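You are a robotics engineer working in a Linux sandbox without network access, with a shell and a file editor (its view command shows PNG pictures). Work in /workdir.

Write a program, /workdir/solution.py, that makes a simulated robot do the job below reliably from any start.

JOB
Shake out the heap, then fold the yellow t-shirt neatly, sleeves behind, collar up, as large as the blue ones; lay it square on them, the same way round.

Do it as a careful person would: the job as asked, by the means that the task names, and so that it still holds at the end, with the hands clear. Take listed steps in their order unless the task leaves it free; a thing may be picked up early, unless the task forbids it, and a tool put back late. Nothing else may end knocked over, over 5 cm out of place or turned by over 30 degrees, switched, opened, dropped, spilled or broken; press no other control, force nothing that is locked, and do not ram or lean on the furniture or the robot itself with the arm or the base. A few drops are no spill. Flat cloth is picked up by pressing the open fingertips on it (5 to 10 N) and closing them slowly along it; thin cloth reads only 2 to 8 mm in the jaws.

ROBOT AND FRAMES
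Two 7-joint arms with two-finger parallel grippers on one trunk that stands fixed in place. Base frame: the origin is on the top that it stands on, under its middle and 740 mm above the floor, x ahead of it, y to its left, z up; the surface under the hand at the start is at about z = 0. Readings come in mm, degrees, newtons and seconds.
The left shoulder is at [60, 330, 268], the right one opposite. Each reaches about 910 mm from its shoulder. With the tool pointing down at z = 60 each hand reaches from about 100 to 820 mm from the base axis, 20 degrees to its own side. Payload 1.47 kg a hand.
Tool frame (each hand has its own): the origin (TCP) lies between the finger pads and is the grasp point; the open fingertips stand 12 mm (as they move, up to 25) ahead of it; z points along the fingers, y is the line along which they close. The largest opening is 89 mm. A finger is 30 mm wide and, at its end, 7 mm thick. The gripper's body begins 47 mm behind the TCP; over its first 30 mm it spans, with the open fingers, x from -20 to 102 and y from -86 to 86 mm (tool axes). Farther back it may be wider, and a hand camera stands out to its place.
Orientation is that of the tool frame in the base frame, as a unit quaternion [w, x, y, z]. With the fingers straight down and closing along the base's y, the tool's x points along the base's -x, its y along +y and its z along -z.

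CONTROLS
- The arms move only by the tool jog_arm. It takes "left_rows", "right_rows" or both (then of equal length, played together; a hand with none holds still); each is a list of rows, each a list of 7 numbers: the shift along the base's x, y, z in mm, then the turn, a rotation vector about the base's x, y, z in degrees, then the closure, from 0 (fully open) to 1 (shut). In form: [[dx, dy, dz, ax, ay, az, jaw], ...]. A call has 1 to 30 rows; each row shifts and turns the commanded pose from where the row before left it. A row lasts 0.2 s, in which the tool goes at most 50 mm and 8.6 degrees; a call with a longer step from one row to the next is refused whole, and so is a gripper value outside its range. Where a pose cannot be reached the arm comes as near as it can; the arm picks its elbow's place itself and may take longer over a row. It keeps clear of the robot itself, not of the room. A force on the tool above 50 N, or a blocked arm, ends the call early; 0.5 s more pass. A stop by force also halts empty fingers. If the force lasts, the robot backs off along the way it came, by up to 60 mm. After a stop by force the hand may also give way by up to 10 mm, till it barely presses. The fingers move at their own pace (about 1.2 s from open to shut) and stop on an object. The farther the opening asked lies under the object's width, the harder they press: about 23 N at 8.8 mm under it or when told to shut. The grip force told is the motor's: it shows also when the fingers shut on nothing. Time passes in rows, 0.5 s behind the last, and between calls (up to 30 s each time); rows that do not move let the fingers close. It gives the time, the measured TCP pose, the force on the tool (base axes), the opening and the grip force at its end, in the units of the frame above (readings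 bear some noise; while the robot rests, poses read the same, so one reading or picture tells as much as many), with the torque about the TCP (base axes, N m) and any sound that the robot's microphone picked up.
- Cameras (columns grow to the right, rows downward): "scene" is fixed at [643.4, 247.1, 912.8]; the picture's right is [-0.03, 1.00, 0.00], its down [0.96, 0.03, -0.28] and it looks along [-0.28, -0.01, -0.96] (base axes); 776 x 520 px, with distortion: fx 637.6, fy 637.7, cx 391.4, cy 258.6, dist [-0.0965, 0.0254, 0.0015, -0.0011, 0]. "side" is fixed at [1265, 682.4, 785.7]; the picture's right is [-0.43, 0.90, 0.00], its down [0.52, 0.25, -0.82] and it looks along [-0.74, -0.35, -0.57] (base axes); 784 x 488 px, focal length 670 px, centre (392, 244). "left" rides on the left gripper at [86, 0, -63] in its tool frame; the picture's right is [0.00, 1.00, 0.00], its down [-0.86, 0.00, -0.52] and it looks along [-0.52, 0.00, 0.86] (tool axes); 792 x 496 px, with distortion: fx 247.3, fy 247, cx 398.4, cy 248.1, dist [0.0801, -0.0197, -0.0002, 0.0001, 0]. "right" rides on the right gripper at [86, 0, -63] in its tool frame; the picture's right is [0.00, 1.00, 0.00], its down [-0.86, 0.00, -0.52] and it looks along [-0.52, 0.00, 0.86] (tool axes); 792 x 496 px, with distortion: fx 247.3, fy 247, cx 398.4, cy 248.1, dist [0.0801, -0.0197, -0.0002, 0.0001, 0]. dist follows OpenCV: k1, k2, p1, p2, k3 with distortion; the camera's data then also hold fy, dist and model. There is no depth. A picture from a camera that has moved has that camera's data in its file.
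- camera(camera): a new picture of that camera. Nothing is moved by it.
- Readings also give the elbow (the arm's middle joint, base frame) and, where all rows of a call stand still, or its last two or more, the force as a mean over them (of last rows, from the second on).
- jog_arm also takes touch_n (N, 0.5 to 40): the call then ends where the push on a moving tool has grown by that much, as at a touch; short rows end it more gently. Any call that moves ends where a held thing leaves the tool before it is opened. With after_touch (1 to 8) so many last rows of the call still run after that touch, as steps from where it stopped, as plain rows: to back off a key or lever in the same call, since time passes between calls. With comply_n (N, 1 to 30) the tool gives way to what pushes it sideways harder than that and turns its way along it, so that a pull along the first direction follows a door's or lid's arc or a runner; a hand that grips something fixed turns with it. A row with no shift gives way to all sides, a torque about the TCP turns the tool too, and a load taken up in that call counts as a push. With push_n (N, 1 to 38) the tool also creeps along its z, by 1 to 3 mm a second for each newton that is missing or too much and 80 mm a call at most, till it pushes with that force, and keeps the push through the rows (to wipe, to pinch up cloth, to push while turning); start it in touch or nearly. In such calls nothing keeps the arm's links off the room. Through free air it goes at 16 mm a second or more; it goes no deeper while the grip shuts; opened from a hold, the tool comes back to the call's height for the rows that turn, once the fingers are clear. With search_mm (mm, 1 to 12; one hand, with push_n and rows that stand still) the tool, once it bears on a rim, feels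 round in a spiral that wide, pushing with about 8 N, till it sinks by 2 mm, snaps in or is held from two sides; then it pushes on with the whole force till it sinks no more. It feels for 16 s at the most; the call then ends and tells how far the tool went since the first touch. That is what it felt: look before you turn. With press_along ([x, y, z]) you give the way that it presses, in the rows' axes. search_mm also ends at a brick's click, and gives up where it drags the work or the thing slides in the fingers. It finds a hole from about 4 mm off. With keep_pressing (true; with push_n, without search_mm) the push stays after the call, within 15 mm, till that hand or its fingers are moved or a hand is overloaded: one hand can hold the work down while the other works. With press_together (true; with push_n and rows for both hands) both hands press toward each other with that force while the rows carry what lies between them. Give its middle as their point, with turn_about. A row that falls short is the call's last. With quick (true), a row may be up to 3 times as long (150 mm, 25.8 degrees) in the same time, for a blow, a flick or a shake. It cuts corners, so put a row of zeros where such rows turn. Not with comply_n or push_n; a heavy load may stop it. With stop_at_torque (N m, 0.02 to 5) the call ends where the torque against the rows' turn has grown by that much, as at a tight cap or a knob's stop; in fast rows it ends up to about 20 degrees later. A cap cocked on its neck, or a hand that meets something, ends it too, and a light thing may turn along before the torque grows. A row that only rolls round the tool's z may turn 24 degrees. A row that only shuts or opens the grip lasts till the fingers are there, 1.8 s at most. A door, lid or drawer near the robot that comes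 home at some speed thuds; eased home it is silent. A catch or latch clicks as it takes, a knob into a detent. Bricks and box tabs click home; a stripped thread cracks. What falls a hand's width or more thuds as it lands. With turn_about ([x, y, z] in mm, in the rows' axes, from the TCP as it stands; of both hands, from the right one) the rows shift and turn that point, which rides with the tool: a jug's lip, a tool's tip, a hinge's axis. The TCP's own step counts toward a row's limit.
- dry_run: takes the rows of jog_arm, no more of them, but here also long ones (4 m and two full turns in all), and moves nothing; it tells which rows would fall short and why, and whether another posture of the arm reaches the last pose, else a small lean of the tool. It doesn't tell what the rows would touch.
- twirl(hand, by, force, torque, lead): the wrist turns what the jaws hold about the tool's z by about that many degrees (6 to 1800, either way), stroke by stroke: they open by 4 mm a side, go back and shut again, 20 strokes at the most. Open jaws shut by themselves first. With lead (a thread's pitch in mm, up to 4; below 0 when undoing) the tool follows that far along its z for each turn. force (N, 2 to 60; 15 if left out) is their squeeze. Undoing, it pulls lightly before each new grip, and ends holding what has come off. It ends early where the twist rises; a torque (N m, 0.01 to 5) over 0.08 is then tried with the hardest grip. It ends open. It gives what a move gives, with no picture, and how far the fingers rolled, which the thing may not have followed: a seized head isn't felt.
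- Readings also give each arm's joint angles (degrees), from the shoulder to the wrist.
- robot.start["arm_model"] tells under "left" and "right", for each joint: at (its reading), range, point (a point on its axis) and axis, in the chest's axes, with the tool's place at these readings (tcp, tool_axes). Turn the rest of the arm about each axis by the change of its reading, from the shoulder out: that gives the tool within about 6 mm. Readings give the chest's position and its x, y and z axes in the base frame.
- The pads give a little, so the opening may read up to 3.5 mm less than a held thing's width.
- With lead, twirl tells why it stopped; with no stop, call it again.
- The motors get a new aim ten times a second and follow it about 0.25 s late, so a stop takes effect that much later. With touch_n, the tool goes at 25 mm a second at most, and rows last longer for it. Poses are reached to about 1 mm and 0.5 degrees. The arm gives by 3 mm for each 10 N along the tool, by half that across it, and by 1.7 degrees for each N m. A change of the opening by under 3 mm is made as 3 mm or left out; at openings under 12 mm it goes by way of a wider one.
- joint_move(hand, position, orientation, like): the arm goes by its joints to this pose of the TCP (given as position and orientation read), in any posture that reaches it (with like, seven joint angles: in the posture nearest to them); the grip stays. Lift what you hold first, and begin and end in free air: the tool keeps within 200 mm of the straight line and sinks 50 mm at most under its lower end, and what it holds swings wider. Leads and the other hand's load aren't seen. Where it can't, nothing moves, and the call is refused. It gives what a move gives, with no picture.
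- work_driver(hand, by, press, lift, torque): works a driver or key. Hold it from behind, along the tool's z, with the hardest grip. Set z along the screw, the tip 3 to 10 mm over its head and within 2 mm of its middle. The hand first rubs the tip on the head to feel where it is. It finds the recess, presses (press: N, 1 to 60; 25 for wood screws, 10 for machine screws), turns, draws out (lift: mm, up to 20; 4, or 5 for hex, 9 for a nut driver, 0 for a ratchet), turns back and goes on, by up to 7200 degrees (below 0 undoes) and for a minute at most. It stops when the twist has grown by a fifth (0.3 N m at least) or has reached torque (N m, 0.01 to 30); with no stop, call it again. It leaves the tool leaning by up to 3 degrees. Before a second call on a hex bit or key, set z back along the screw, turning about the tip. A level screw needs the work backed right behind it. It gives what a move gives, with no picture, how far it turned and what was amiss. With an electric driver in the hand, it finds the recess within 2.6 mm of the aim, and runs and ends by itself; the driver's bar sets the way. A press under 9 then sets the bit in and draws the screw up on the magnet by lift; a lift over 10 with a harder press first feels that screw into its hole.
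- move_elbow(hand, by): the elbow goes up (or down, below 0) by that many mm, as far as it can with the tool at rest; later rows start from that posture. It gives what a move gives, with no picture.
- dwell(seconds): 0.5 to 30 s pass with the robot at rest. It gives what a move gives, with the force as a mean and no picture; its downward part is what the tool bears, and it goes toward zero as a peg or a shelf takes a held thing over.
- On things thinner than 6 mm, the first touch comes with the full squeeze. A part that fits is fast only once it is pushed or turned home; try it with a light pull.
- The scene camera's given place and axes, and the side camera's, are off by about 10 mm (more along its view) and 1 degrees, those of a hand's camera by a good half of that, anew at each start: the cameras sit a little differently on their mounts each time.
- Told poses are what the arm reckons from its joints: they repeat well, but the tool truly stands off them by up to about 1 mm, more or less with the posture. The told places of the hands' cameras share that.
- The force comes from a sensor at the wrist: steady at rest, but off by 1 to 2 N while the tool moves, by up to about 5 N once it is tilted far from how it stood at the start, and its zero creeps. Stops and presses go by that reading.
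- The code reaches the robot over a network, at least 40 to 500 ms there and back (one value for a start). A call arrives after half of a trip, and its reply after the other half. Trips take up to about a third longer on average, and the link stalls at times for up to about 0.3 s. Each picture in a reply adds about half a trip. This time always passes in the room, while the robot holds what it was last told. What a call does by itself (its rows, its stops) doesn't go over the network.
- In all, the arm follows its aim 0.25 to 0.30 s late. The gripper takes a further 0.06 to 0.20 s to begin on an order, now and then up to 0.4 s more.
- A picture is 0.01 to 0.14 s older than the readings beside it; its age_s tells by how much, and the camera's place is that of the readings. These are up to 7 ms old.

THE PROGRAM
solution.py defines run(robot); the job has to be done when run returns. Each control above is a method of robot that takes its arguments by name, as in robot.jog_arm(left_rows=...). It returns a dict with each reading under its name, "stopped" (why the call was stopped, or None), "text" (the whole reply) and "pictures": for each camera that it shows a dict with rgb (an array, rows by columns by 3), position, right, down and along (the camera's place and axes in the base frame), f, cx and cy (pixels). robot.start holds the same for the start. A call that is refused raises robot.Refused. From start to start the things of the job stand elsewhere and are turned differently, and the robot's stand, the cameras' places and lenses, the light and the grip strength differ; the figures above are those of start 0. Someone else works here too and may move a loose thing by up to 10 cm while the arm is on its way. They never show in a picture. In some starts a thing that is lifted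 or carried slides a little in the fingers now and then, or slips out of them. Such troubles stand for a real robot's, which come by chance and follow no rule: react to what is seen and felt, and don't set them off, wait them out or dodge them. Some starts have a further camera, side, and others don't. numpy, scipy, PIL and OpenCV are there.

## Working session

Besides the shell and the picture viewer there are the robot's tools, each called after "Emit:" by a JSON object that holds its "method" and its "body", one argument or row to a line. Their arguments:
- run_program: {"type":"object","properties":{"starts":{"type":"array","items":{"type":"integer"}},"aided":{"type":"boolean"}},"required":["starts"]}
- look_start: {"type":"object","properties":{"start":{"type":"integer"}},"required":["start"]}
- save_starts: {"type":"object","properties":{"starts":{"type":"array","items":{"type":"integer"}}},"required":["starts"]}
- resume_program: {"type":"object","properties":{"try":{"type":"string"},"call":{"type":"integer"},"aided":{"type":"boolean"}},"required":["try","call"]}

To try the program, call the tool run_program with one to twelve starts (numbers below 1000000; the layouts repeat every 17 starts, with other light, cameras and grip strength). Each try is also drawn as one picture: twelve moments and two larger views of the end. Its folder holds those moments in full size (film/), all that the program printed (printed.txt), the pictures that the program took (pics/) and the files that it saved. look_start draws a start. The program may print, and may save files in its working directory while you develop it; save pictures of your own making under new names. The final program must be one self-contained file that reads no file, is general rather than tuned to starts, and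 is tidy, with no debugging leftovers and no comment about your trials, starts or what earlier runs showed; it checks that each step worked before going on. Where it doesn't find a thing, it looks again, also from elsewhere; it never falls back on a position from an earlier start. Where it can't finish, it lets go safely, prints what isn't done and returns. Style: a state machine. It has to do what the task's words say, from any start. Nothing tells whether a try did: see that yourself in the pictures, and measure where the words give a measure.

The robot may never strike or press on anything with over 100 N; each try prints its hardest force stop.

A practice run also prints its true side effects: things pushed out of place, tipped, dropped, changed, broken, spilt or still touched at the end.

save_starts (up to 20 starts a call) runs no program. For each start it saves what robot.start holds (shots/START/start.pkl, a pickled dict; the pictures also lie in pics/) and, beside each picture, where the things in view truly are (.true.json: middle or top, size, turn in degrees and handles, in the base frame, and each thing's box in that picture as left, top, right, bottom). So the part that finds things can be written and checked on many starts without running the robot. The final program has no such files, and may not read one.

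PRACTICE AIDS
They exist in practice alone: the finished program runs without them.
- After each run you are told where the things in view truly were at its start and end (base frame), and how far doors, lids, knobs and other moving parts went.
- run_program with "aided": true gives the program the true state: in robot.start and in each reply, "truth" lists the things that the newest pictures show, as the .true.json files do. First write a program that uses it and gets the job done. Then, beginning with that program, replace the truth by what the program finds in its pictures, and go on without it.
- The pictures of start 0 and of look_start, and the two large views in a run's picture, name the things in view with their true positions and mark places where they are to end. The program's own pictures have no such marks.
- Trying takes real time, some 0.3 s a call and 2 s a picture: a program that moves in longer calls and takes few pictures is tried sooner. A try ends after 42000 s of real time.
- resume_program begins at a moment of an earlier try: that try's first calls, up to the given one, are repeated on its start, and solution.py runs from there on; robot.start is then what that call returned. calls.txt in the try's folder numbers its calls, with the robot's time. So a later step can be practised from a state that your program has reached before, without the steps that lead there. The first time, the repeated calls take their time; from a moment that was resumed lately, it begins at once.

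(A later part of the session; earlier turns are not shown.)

View /tmp/m.jpg

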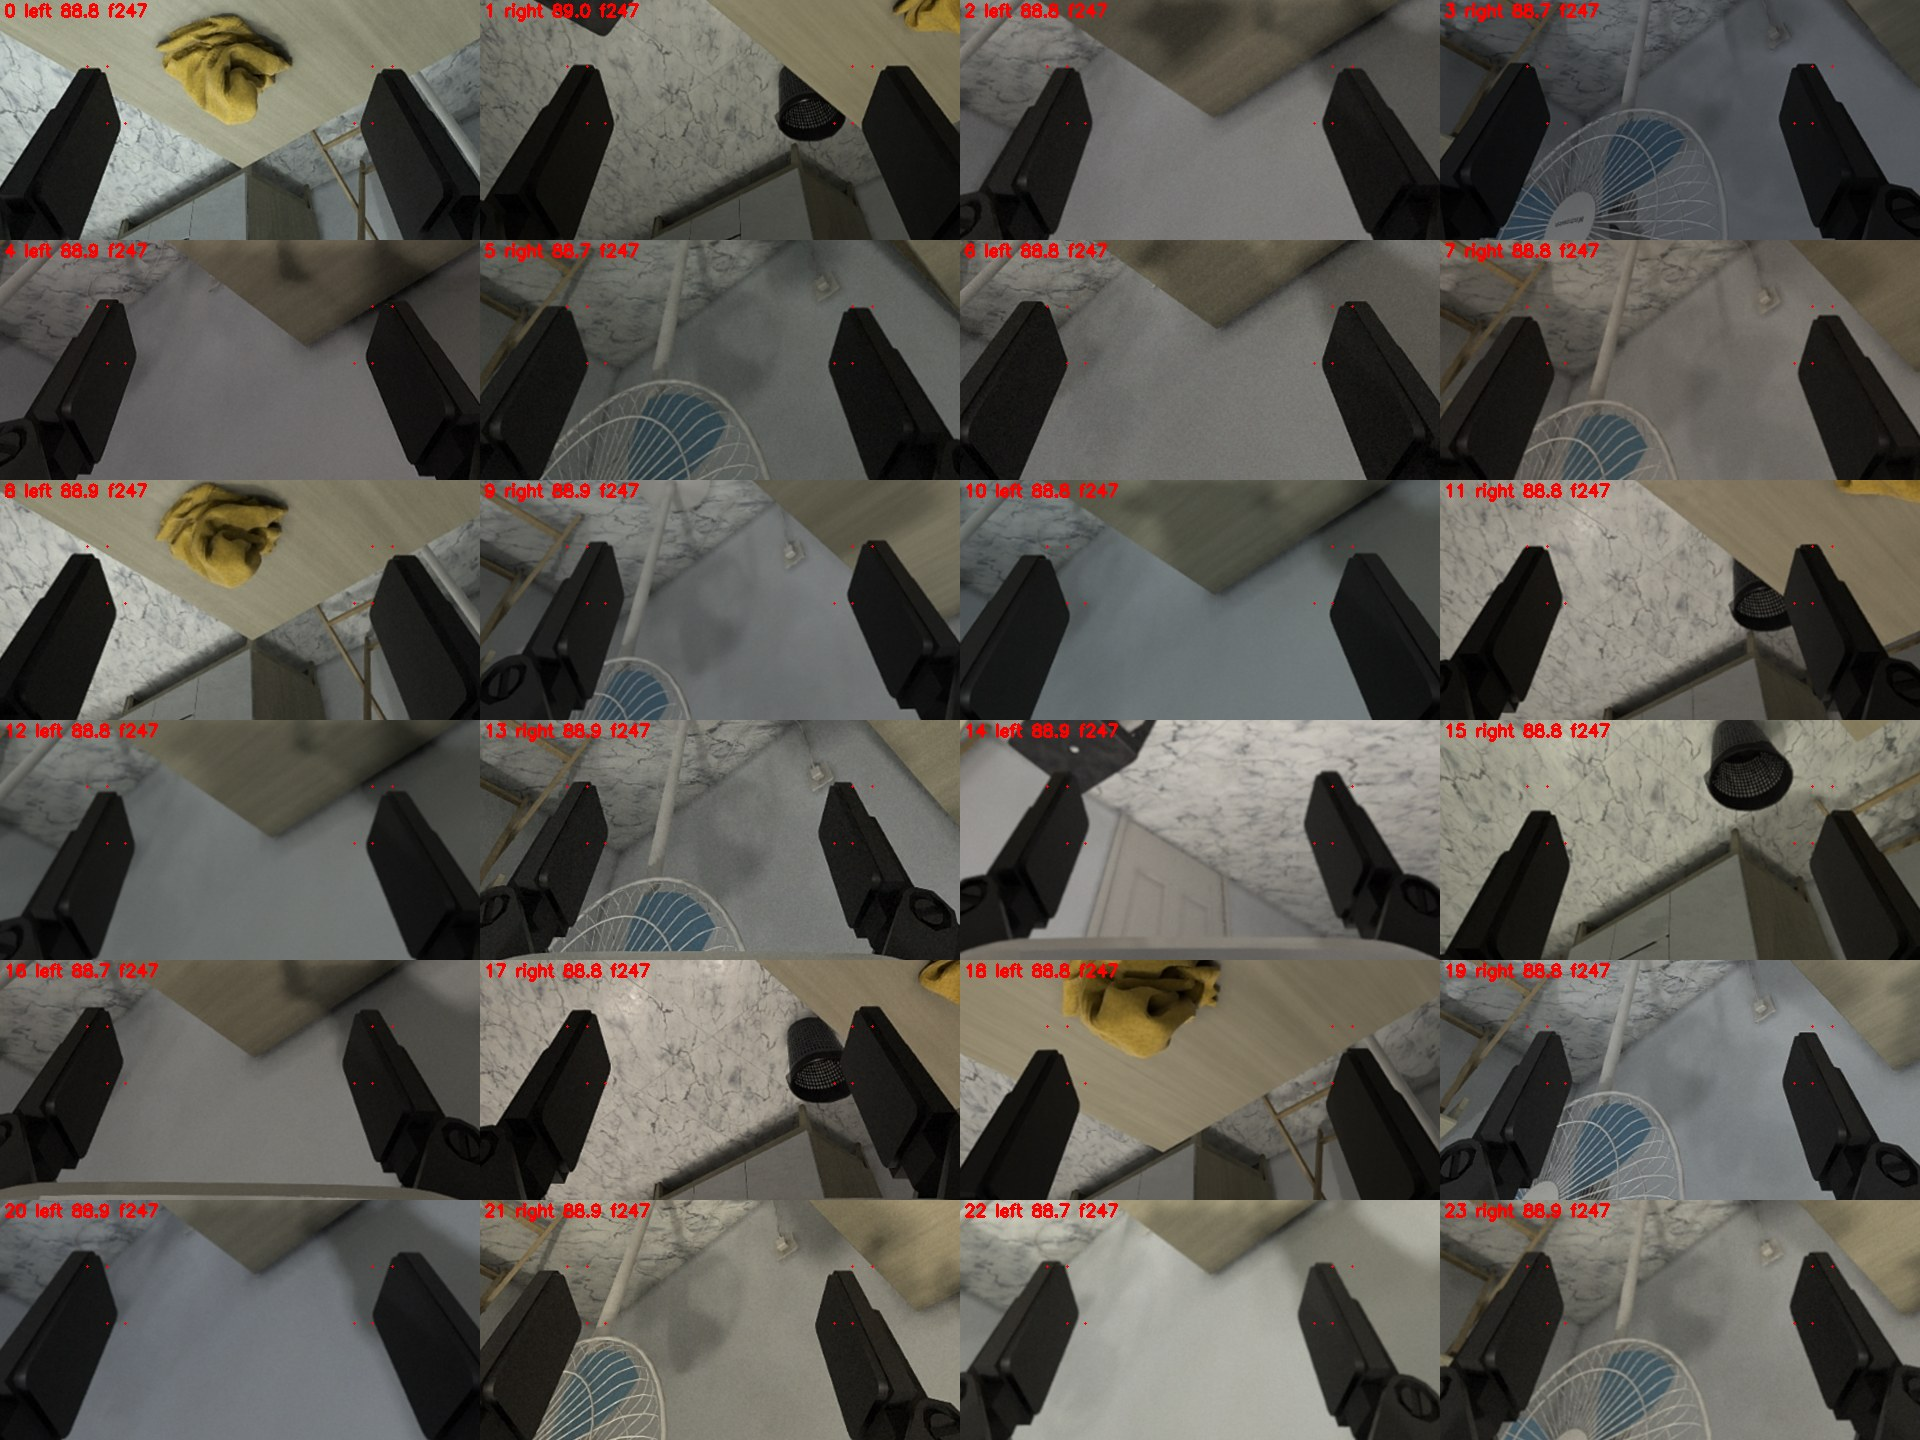

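```bash
cd /workdir; cat > /tmp/f2.py <<'E'
import sys; sys.path.insert(0,'/workdir/dev')
from lib import *
from pm import mont
def camera_shift(view,opening,G=(14.5,.6,6.6,12.,0)):
    w,inn,out,z,_=G
    corners=np.array([(-w,inn,z-30),(-w,inn,z),(w,inn,z),(w,out,z),(w,out,z-18)])+[0,opening/2,-TIP]
    points=np.concatenate([np.linspace(a,b,8)[1:-1] for a,b in zip(corners,corners[1:])])
    along=np.repeat(np.diff(corners,axis=0),6,0)
    points,along=np.r_[points,points*[1,-1,1]],np.r_[along,-along*[1,-1,1]]
    local=(points-CAMERA_PLACE)@CAMERA_AXES.T
    normal=unit(np.cross(along@CAMERA_AXES.T,local))
    shade=np.log(view.rgb.mean(2,dtype=np.float32)+10); shift=np.zeros(3)
    for step,reach in((2.5,2.5),(.8,1.),(.25,.6)):
        shifts=shift+step*np.array(list(itertools.product(range(-7,8),repeat=3)))
        smooth=cv2.GaussianBlur(shade,(0,0),reach)
        a,b=(cv2.remap(smooth,view.pixels(local-shifts[:,None]+d*normal),None,cv2.INTER_LINEAR) for d in(reach,-reach))
        sc=np.tanh(b-a).mean(1); shift=shifts[sc.argmax()]
    return shift,sc.max(),view.pixels(local-shift)
items=[];S=[]
for i in range(34):
  for h in HANDS:
    s=start(i); v=View(s['pictures'][h]); t=time.time(); sh,sc,px=camera_shift(v,s[h+'_width']); S.append((*sh,sc))
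    if len(S)%4==0:
        im=cv2.resize(v.rgb[260:420,220:580,::-1],None,fx=2,fy=2,interpolation=cv2.INTER_CUBIC); im=np.clip(im*1.6,0,255).astype('u1')
        for p in px: cv2.circle(im,tuple(((p-[220,260])*2+.5).round().astype(int).tolist()),1,(0,0,255),-1)
        items.append((im,f'{i} {h} {sh} {sc:.2f}'))
S=np.array(S); print(S.mean(0),S.std(0),S[:,3].min(),S[2:4],time.time()-t); print(np.sort(S[:,3])*10)
mont(items[:15],3,640)
E
python /tmp/f2.py
```

```text
[ 1.8 -2.2 14.1  0.2] [16.6 13.3  7.8  0. ] 0.11154427379369736 [[18.1 10.2 20.1  0.2]
 [11.9 12.1 21.4  0.2]] 0.0992579460144043
[1.1 1.1 1.3 1.3 1.3 1.3 1.4 1.4 1.4 1.4 1.4 1.4 1.4 1.4 1.5 1.5 1.5 1.5 1.5 1.6 1.6 1.6 1.6 1.6 1.6 1.6 1.6 1.6 1.6 1.6 1.6 1.6 1.7 1.7 1.7 1.7 1.7 1.7 1.7
 1.7 1.7 1.7 1.7 1.7 1.7 1.7 1.8 1.8 1.8 1.8 1.8 1.8 1.8 1.8 1.8 1.8 1.9 1.9 1.9 1.9 1.9 1.9 2.  2.  2.  2.1 2.2 2.5]
```

View /tmp/m.jpg

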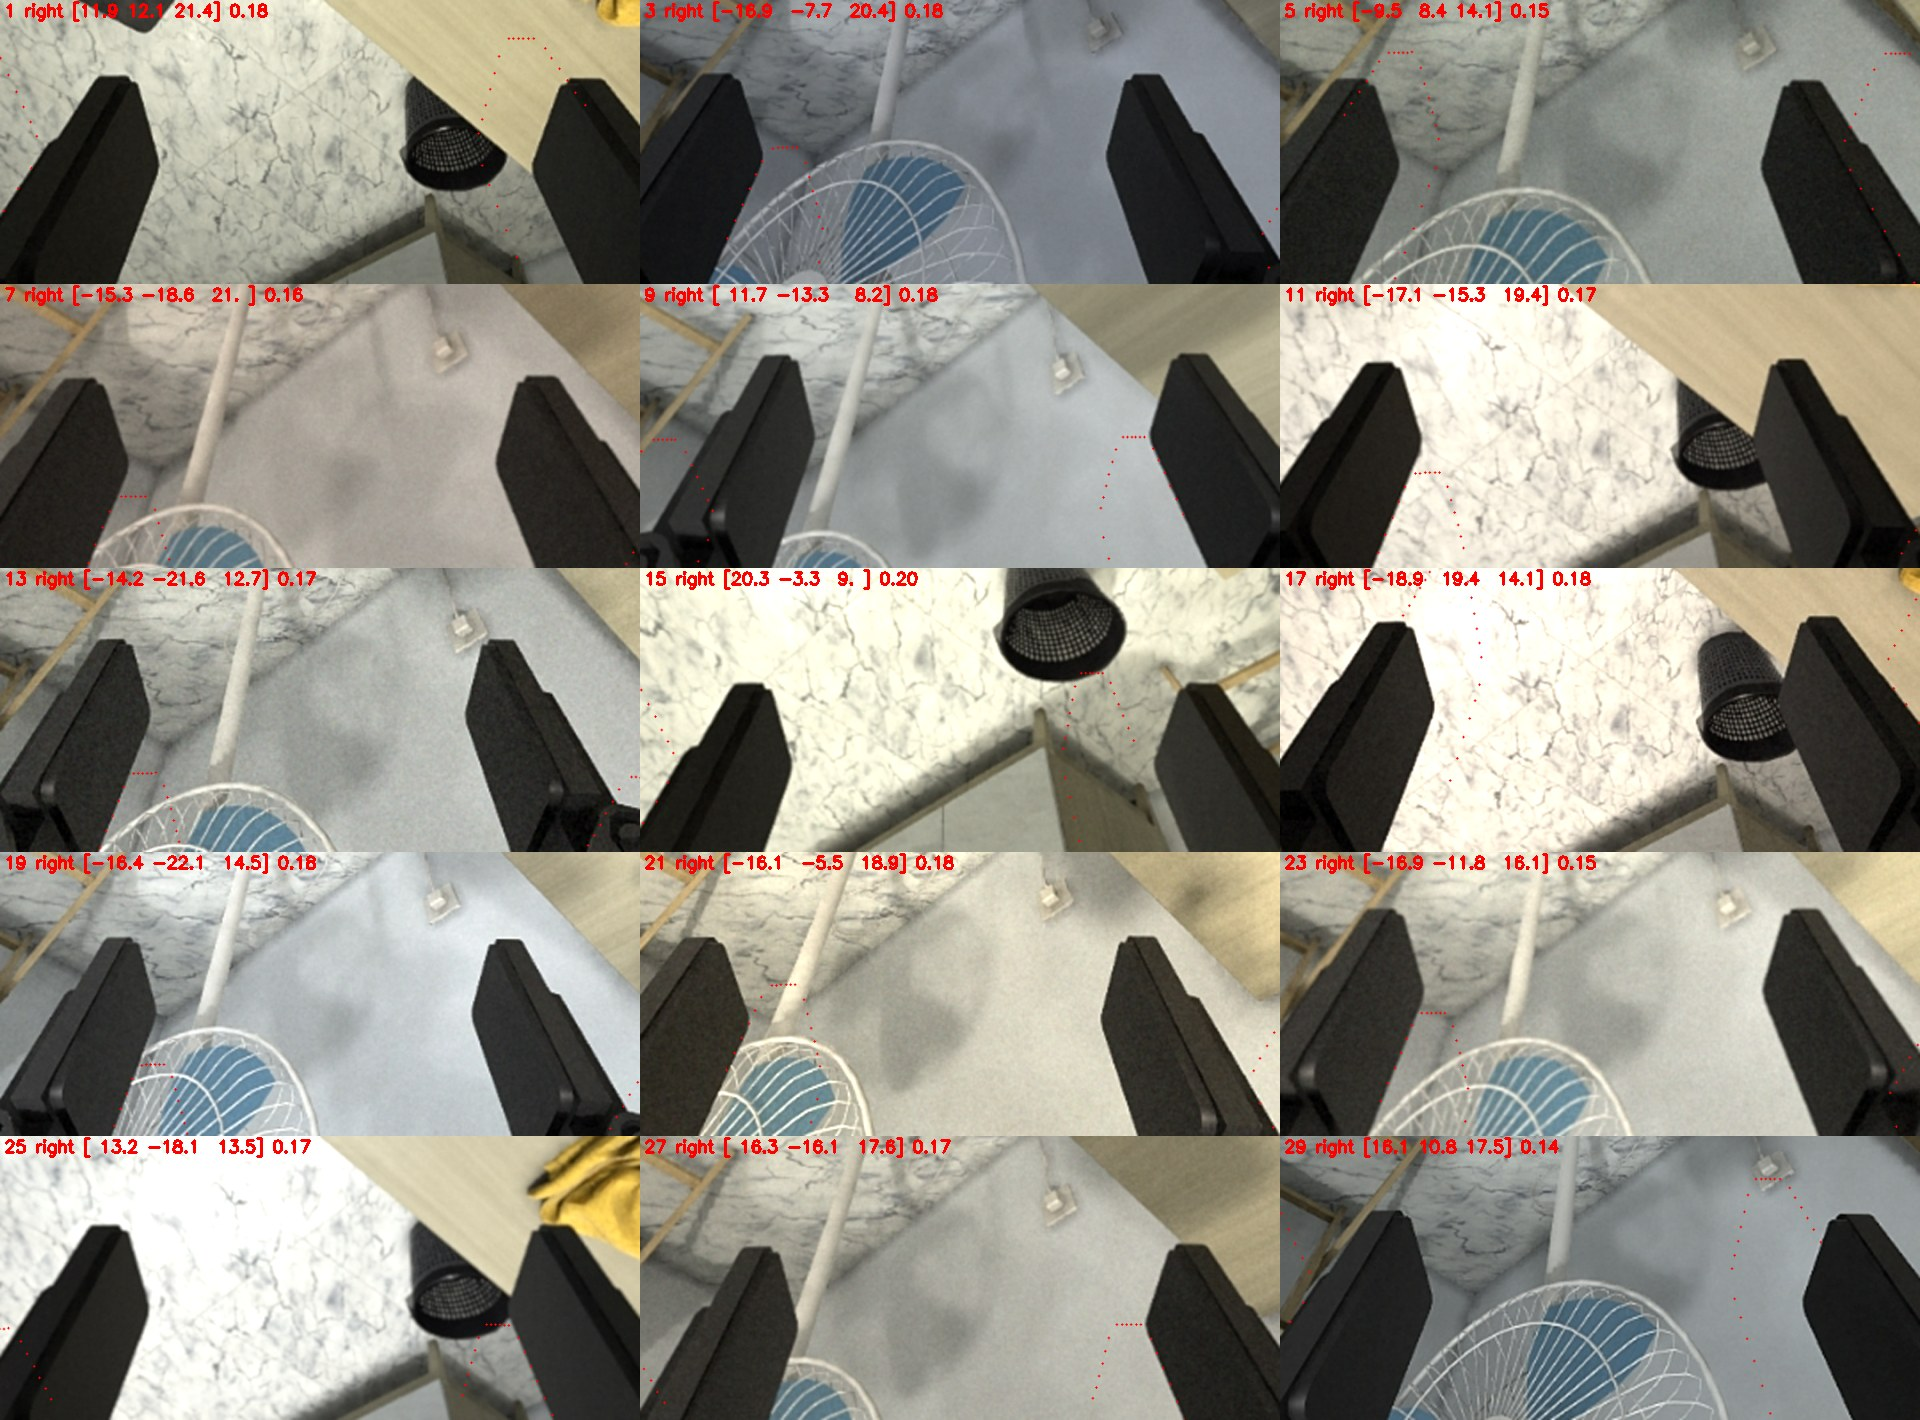

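```bash
cd /workdir; ls; ls src dev q; wc -l src/*; cat /tmp/f2.py
```

```text
data
dev
pics
q
runs
shots
solution.py
src
start0
dev:
__pycache__
acts.py
aid.py
b1.py
build.py
charts.py
cloth.py
core.py
draw.py
ed.py
exp005.py
fold1.py
foldtest.py
gaptest.py
gen.py
hooks.py
jit.py
lab.py
lib.py
mock.py
mock0.py
mont.py
ms.py
net.py
ov.py
piles.py
pinches.py
pm.py
sheet.py
spots.py
stat1.py
steptest.py
table.py
top.py
why.py

q:
done

src:
a_geom.py
b_arm.py
c_body.py
d_sight.py
e_moves.py
f_plans.py
g_eyes.py
h_holds.py
i_job.py
z_weights.py
   165 src/a_geom.py
   312 src/b_arm.py
   125 src/c_body.py
   291 src/d_sight.py
   383 src/e_moves.py
   347 src/f_plans.py
   153 src/g_eyes.py
    73 src/h_holds.py
   261 src/i_job.py
   155 src/z_weights.py
  2265 total
import sys; sys.path.insert(0,'/workdir/dev')
from lib import *
from pm import mont
def camera_shift(view,opening,G=(14.5,.6,6.6,12.,0)):
    w,inn,out,z,_=G
    corners=np.array([(-w,inn,z-30),(-w,inn,z),(w,inn,z),(w,out,z),(w,out,z-18)])+[0,opening/2,-TIP]
    points=np.concatenate([np.linspace(a,b,8)[1:-1] for a,b in zip(corners,corners[1:])])
    along=np.repeat(np.diff(corners,axis=0),6,0)
    points,along=np.r_[points,points*[1,-1,1]],np.r_[along,-along*[1,-1,1]]
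    local=(points-CAMERA_PLACE)@CAMERA_AXES.T
    normal=unit(np.cross(along@CAMERA_AXES.T,local))
    shade=np.log(view.rgb.mean(2,dtype=np.float32)+10); shift=np.zeros(3)
    for step,reach in((2.5,2.5),(.8,1.),(.25,.6)):
        shifts=shift+step*np.array(list(itertools.product(range(-7,8),repeat=3)))
        smooth=cv2.GaussianBlur(shade,(0,0),reach)
        a,b=(cv2.remap(smooth,view.pixels(local-shifts[:,None]+d*normal),None,cv2.INTER_LINEAR) for d in(reach,-reach))
        sc=np.tanh(b-a).mean(1); shift=shifts[sc.argmax()]
    return shift,sc.max(),view.pixels(local-shift)
items=[];S=[]
for i in range(34):
  for h in HANDS:
    s=start(i); v=View(s['pictures'][h]); t=time.time(); sh,sc,px=camera_shift(v,s[h+'_width']); S.append((*sh,sc))
    if len(S)%4==0:
        im=cv2.resize(v.rgb[260:420,220:580,::-1],None,fx=2,fy=2,interpolation=cv2.INTER_CUBIC); im=np.clip(im*1.6,0,255).astype('u1')
        for p in px: cv2.circle(im,tuple(((p-[220,260])*2+.5).round().astype(int).tolist()),1,(0,0,255),-1)
        items.append((im,f'{i} {h} {sh} {sc:.2f}'))
S=np.array(S); print(S.mean(0),S.std(0),S[:,3].min(),S[2:4],time.time()-t); print(np.sort(S[:,3])*10)
mont(items[:15],3,640)
```

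```bash
cd /workdir; cat src/a_geom.py src/c_body.py; cat dev/lab.py
```

```text
import base64
import itertools
from enum import Enum

import cv2
import numpy as np
from scipy import ndimage as ndi
from scipy.optimize import least_squares
from scipy.spatial.transform import Rotation

HANDS = ("left", "right")
UP = np.array([0.0, 0.0, 1.0])
CORNERS = np.array([(-1, -1), (1, -1), (1, 1), (-1, 1)])


class Trouble(Exception):
    """A step did not work; the state machine looks again and goes on from what it sees."""


class NoWay(Trouble):
    """The arms cannot do a step where the shirt lies."""


class Unfinished(Exception):
    """The job cannot be finished."""


# ---------------------------------------------------------------- geometry

def other(hand):
    return "left" if hand == "right" else "right"


def norm(v):
    return np.linalg.norm(v, axis=-1)


def unit(v):
    v = np.asarray(v, float)
    return v / np.maximum(norm(v), 1e-9)[..., None]


def heading(degrees):
    """The level unit vector at this angle from the base's x."""
    a = np.radians(degrees)
    return np.stack([np.cos(a), np.sin(a), 0 * a], -1)


def bearing(v):
    return np.degrees(np.arctan2(v[..., 1], v[..., 0]))


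def wrap(degrees):
    return (degrees + 180) % 360 - 180


def at_height(p, z):
    return np.array([p[0], p[1], z], float)


def spin(rotvec):
    """Rotation matrices of rotation vectors (radians)."""
    rotvec = np.asarray(rotvec, float)
    return Rotation.from_rotvec(rotvec.reshape(-1, 3)).as_matrix().reshape(rotvec.shape + (3,))


def turn_between(a, b):
    """The rotation vectors that take frames a to frames b."""
    m = b @ np.swapaxes(a, -1, -2)
    return Rotation.from_matrix(m.reshape(-1, 3, 3)).as_rotvec().reshape(m.shape[:-1])


def tool_down(yaw, lean=0.0, toward=0.0):
    """Fingers down with the tool's x at this yaw, then leant so that they point toward a bearing."""
    x = heading(yaw)
    frame = np.stack([x, np.cross(-UP, x), 0 * x - UP], -1)
    return spin(np.radians(lean)[..., None] * np.cross(-UP, heading(toward))) @ frame


def segment_distance(p, a, b):
    a, b = np.asarray(a, float), np.asarray(b, float)
    t = np.clip((p - a) @ (b - a) / max((b - a) @ (b - a), 1e-9), 0, 1)
    return norm(p - a - t[..., None] * (b - a))


class Frame:
    """Level axes of a shirt: up points to its collar, side to the right of that. May stand for many at once."""

    def __init__(self, origin, angle):
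        self.origin, self.angle = np.asarray(origin, float) * [1, 1, 0], angle
        self.up, self.side = heading(angle), heading(angle - 90)

    def __getitem__(self, index):
        return Frame(self.origin[index], self.angle[index])

    def at(self, local):
        """The places of points given as (side, up)."""
        local = np.asarray(local, float)
        origin = self.origin if local.ndim == 1 else self.origin[..., None, :]
        return origin + local @ np.stack([self.side, self.up], -2)

    def local(self, points):
        offset = points - self.origin
        return np.stack([(offset * self.side).sum(-1), (offset * self.up).sum(-1)], -1)


class Box(Frame):
    """A folded shirt or a pile of them, with its origin in the middle; the size is width and length."""

    def __init__(self, origin, angle, size, height=0.0):
        super().__init__(origin, angle)
        self.size, self.height = np.array(size, float), height

    def __getitem__(self, index):
        return Box(self.origin[index], self.angle[index], self.size, self.height)

    def facing(self, angle):
        """The same rectangle, with that one of its four edges up which is nearest to the angle."""
        quarters = round(wrap(angle - self.angle) / 90)
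        return Box(self.origin, self.angle + 90 * quarters, np.roll(self.size, quarters), self.height)

    def toward(self, goal, share):
        """Where it is after a share of the arc to the goal, turning evenly about one point."""
        turn, chord = wrap(goal.angle - self.angle), goal.origin - self.origin
        length = norm(chord) * share * np.sinc(share * turn / 360) / np.sinc(turn / 360)
        shift = length[..., None] * heading(bearing(chord) + (share - 1) * turn / 2)
        return Box(self.origin + shift, self.angle + share * turn, self.size)

    def outside(self, points):
        beyond = np.abs(self.local(points)) - self.size / 2
        return norm(np.maximum(beyond, 0)) + np.minimum(beyond.max(-1), 0)

    def corners(self, margin=0.0):
        return self.at(CORNERS * (self.size / 2 + margin))


class View:
    """A picture with its camera's data."""

    def __init__(self, picture):
        self.rgb = picture["rgb"]
        self.position = np.array(picture["position"], float)
        self.axes = np.array([picture["right"], picture["down"], picture["along"]], float)
        self.lens = np.array([[picture["f"], 0, picture["cx"]],
                              [0, picture.get("fy", picture["f"]), picture["cy"]], [0, 0, 1.0]])
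        self.dist = np.array(picture.get("dist", np.zeros(5)), float)

    def pixels(self, local):
        """Pixels of points given in the camera's axes; far outside the picture where not in view."""
        z = np.maximum(local[..., 2], 1e-3)
        x, y = local[..., 0] / z, local[..., 1] / z
        r2 = np.minimum(x * x + y * y, 100)
        (fx, _, cx), (_, fy, cy) = self.lens[:2]
        k1, k2, p1, p2, k3 = self.dist
        gain = 1 + r2 * (k1 + r2 * (k2 + r2 * k3))
        u = fx * (x * gain + 2 * p1 * x * y + p2 * (r2 + 2 * x * x)) + cx
        v = fy * (y * gain + p1 * (r2 + 2 * y * y) + 2 * p2 * x * y) + cy
        ahead = (local[..., 2] > 1) & (r2 < 1.1 * (cx * cx + cy * cy) / fx ** 2 + 0.1)
        return np.where(ahead[..., None], np.stack([u, v], -1), -999).astype(np.float32)

    def project(self, points):
        return self.pixels((points - self.position) @ self.axes.T)

    def holds(self, pixels):
        return ((pixels > 2) & (pixels < np.array(self.rgb.shape[1::-1]) - 3)).all(-1)


# ---------------------------------------------------------------- the controls

WIDEST = 89.0


def each(value, hand):
    return value[hand] if isinstance(value, dict) else value


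def poses(courses, index):
    return {hand: course.pose(index) for hand, course in courses.items()}


class Body:
    """The robot's controls with its newest readings."""

    def __init__(self, robot):
        self.robot, self.now = robot, robot.start
        chest = np.array(robot.start["chest position"], float)
        self.arms = {hand: Arm(robot.start["arm_model"][hand], chest, hand == "left") for hand in HANDS}
        self.opening = {hand: WIDEST for hand in HANDS}

    def call(self, control, **arguments):
        self.now = getattr(self.robot, control)(**arguments)
        return self.now

    def look(self, camera):
        return View(self.robot.camera(camera=camera)["pictures"][camera])

    def pose(self, hand):
        w, x, y, z = self.now[hand + "_orientation"]
        frame = Rotation.from_quat([x, y, z, w]).as_matrix()
        return self.now[hand + "_position"] + TIP * frame[:, 2], frame

    def posture(self, hand):
        return np.radians(self.now[hand + "_joint angles"])

    def spheres(self, hand):
        return self.arms[hand].spheres(self.posture(hand)[None])[0]

    def width(self, hand):
        return self.now[hand + "_width"]

    def swing(self, hand, goal, splits=3):
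        """Go straight by the joints to a posture, in pieces that keep the tool near a straight line."""
        start = self.posture(hand)
        if np.abs(goal - start).max() < 0.02:
            return
        steps = np.linspace(0, 1, 13)[:, None]
        path, frames = self.arms[hand].pose(start + steps * (goal - start))
        direct = (segment_distance(path, path[0], path[-1]).max() < 150
                  and path[:, 2].min() > min(path[0, 2], path[-1, 2]) - 35)
        if direct or not splits:
            x, y, z, w = Rotation.from_matrix(frames[-1]).as_quat()
            try:
                reply = self.call("joint_move", hand=hand, position=(path[-1] - TIP * frames[-1, :, 2]).tolist(),
                                  orientation=[float(w), float(x), float(y), float(z)],
                                  like=np.degrees(goal).tolist())
            except self.robot.Refused:
                if not splits:
                    Rows(self, [hand]).to({hand: (path[-1], frames[-1])}).play()
                    return
            else:
                if reply["stopped"]:
                    raise Trouble(f"the {hand} arm was stopped: {reply['stopped']}")
                return
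        self.swing(hand, (start + goal) / 2, splits - 1)
        self.swing(hand, goal, splits - 1)


class Rows:
    """Rows for one hand or both, built from poses and then played."""

    def __init__(self, body, hands):
        self.body = body
        self.poses = {hand: body.pose(hand) for hand in hands}
        self.opening = {hand: body.opening[hand] for hand in hands}
        self.rows = {hand: [] for hand in hands}

    def to(self, poses, speed=240.0, opening=None, least=1):
        """Go to the poses at a speed in mm/s, the jaws going evenly to an opening, or each to its own."""
        shifts = {hand: place - self.poses[hand][0] - TIP * (frame - self.poses[hand][1])[:, 2]
                  for hand, (place, frame) in poses.items()}
        turns = {hand: np.degrees(turn_between(self.poses[hand][1], poses[hand][1])) for hand in poses}
        count = max(least, *(int(np.ceil(max(norm(shifts[hand]) * 5 / speed, norm(turns[hand]) / max(8.2, speed / 30))))
                             for hand in poses))
        for hand in poses:
            goal = self.opening[hand] if opening is None else each(opening, hand)
            for gap in np.linspace(self.opening[hand], goal, count + 1)[1:]:
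                self.rows[hand].append(np.r_[shifts[hand] / count, turns[hand] / count, 1 - gap / WIDEST])
            self.poses[hand], self.opening[hand] = poses[hand], goal
        return self

    def by(self, shift, speed=240.0, opening=None, least=1):
        """Shift all hands alike, or each by its own shift."""
        return self.to({hand: (place + each(shift, hand), frame) for hand, (place, frame) in self.poses.items()},
                       speed, opening, least)

    def along(self, courses, keys, speed):
        for key in keys:
            self.to(poses(courses, key), speed)
        return self

    def rest(self, count):
        return self.by(np.zeros(3), least=count)

    def play(self, **options):
        rows = {hand: np.array(rows) for hand, rows in self.rows.items()}
        for first in range(0, len(next(iter(rows.values()))), 30):
            part = {hand: rows[hand][first:first + 30] for hand in rows}
            if any(norm(r[:, :3]).max() > 49.9 or norm(r[:, 3:6]).max() > 8.5 for r in part.values()):
                options["quick"] = True
            reply = self.body.call("jog_arm", **{hand + "_rows": part[hand].tolist() for hand in part}, **options)
            for hand in part:
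                reached = part[hand][-1, 6] == part[hand][0, 6] or not reply["stopped"]
                self.body.opening[hand] = (1 - part[hand][-1, 6]) * WIDEST if reached else self.body.width(hand)
            if reply["stopped"] and "touch_n" not in options:
                raise Trouble(f"the move was stopped: {reply['stopped']}")
            if reply["stopped"]:
                return
        for hand, (place, _) in self.poses.items():
            if "push_n" not in options and norm(self.body.pose(hand)[0] - place) > 45:
                raise Trouble(f"the {hand} hand did not get where it was sent")
"""resume experiments: the next file in /workdir/q is run"""
import sys,os; sys.path.insert(0,'/workdir/dev')
import lib,traceback
from lib import *
from aid import Logged,chart_picture
class Wrap:
    def __init__(s,robot,n):
        s.r=robot; s.Refused=robot.Refused; s.start={**start(n),**{k:v for k,v in robot.start.items() if k!='pictures'}}
    def __getattr__(s,name): return getattr(s.r,name)
class Lab:
    def __init__(s,robot,n):
        s.robot=Logged(Wrap(robot,n)); s.robot.t=s.robot.start.get('time',0); s.body=Body(s.robot); s.room=Room(*ROOMS[n%17]); s.k=0
        s.room.pile=Box([-900,-900,0],0,(215,244),41)
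        for h in HANDS: s.body.opening[h]=0.0 if s.body.width(h)<12 else WIDEST if s.body.width(h)>85 else s.body.width(h)
        s._h=None
    @property
    def handler(s):
        if s._h is None: s._h=Handler(s.body,s.room)
        return s._h
    def view(s,camera): return Handler.view(s,camera)
    def rows(s,hands=HANDS): return Rows(s.body,list(hands))
    def grip(s,tag=''):
        print('  GRIP',tag,*['%s w%.1f g%.0f z%.1f f%s'%(h[0],s.body.width(h),s.body.now[h+'_gripper_force'],s.body.pose(h)[0][2],np.array(s.body.now[h+'_force'])) for h in HANDS],flush=True)
    def snap(s,tag,cameras=HANDS):
        out=[]
        for c in cameras:
            v=s.view(c); s.k+=1; cv2.imwrite(f'p{s.k:02d}_{tag}_{c}.jpg',v.rgb[...,::-1],[1,93]); out.append(v)
        return out
    def chart(s,tag,views,centre,half=330,height=4,marks=()):
        c=Chart(np.array(centre,float),half,views,s.room,height,step=max(half/220,.7)); s.k+=1
        im=chart_picture(c,None,marks); cv2.putText(im,tag,(4,16),0,.55,(255,255,255),2); cv2.imwrite(f'c{s.k:02d}_{tag}.jpg',im); return c
    def edge(s,hand,point,outward,view=None):
        """the true edge near a point, from the hand's picture"""
        view=view or s.view(hand); t=np.arange(-30,30,.5); across=np.cross(UP,outward)
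        pts=at_height(point,3)+t[None,:,None]*outward+np.arange(-10,11,5)[:,None,None]*across
        y=cv2.remap(yellowness(view.rgb),view.project(pts),None,cv2.INTER_LINEAR)>0
        d=np.median(y.sum(1))*.5-30; print('  edge',hand,d); return at_height(point,0)+d*outward
    def frame_for(s,hand,outward,roll=0.,pitch=0.):
        """tool down, closing across an edge, nearest to the present yaw; roll lowers the outer finger"""
        now=bearing(s.body.pose(hand)[1][:,0]); yaw=now+wrap(2*(bearing(outward)+90-now))/2
        return spin(np.radians(pitch)*tool_down(yaw)[:,1])@tool_down(yaw,roll,bearing(-outward))
def run(robot):
    for f in sorted(glob.glob('/workdir/q/*.py')):
        g=f.replace('/q/','/q/done/')
        try: os.rename(f,g)
        except OSError: continue
        print('EXPERIMENT',os.path.basename(f),time.strftime('%H:%M:%S'))
        env=dict(globals()); env['robot']=robot
        try: exec(open(g).read(),env)
        except Exception: traceback.print_exc(file=sys.stdout)
        print('END',time.strftime('%H:%M:%S')); return
F1=Frame([628,334,0],157.7)
def pinch(L,spec,close,force=7,rest=3,snap=True):
    """spec: hand -> dict(at, out, opening, margin, roll, along) ; close: openings of the closing rows"""
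    hover={}
    for h,p in spec.items():
        out=p['out']; p['frame']=L.frame_for(h,np.cross(UP,out) if p.get('along') else out,p.get('roll',0),p.get('pitch',0))
        hover[h]=(at_height(p['at'],85),p['frame'])
    L.rows(spec).to(hover,240,{h:p['opening'] for h,p in spec.items()},2).play()
    near={}
    for h,p in spec.items():
        e=L.edge(h,p['at'],p['out']); mid=e+p['out']*(p['margin']-(15 if p.get('along') else p['opening']/2)); near[h]=(at_height(mid,p.get('z',4)+9),p['frame'])
    L.rows(spec).to(near,120).play()
    r=L.rows(spec).rest(rest); n=len(close)
    for k,gap in enumerate(close):
        r.by({h:-p['out']*p['opening']/2*p.get('shift',.8)*(not p.get('along'))/n for h,p in spec.items()},opening=float(gap))
    r.play(push_n=force,press_along=[0,0,-1]); L.grip('shut')
    if snap: L.snap('shut',spec)
def pinch2(L,spec,close=(0,),force=7,rest=3,refine=True):
    """spec: hand -> dict(at, out, opening, depth, skew, roll, pitch)"""
    hover={}
    for h,p in spec.items():
        p['axis']=heading(bearing(p['out'])+p.get('skew',0)); p['frame']=L.frame_for(h,p['axis'],p.get('roll',0),p.get('pitch',0)); p.setdefault('opening',30)
        hover[h]=(at_height(p['at'],p.get('z',0)+70),p['frame'])
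    L.rows(spec).to(hover,240,{h:p['opening'] for h,p in spec.items()},2).play()
    near={}
    for h,p in spec.items():
        p['edge']=L.edge(h,p['at'],p['out']) if refine else p['at']; mid=p['edge']-p['out']*p.get('depth',10)
        near[h]=(at_height(mid,p.get('z',0)+p.get('above',9)+15*abs(np.sin(np.radians(p.get('pitch',0))))+20*abs(np.sin(np.radians(p.get('roll',0))))),p['frame'])
    L.rows(spec).to(near,150).play()
    r=L.rows(spec).rest(rest); n=len(close)
    for k,gap in enumerate(close):
        r.by({h:-p['axis']*(p['axis']@p['out'])*p['opening']/2*p.get('shift',.8)/n for h,p in spec.items()},opening=float(gap))
    r.play(push_n=force,press_along=[0,0,-1]); L.grip('shut')
def probe(L,spec,tag,**k):
    print('PROBE',tag,{h:{a:b for a,b in p.items() if a not in('at','out')} for h,p in spec.items()})
    pinch2(L,spec,**k); L.rows(spec).by(35*UP,180).play(); L.grip('up'); L.snap(tag,spec)
    L.rows(spec).by({h:-32*UP+p['out']*12 for h,p in spec.items()},180).by(0*UP,opening=30.).by(40*UP).play()
```

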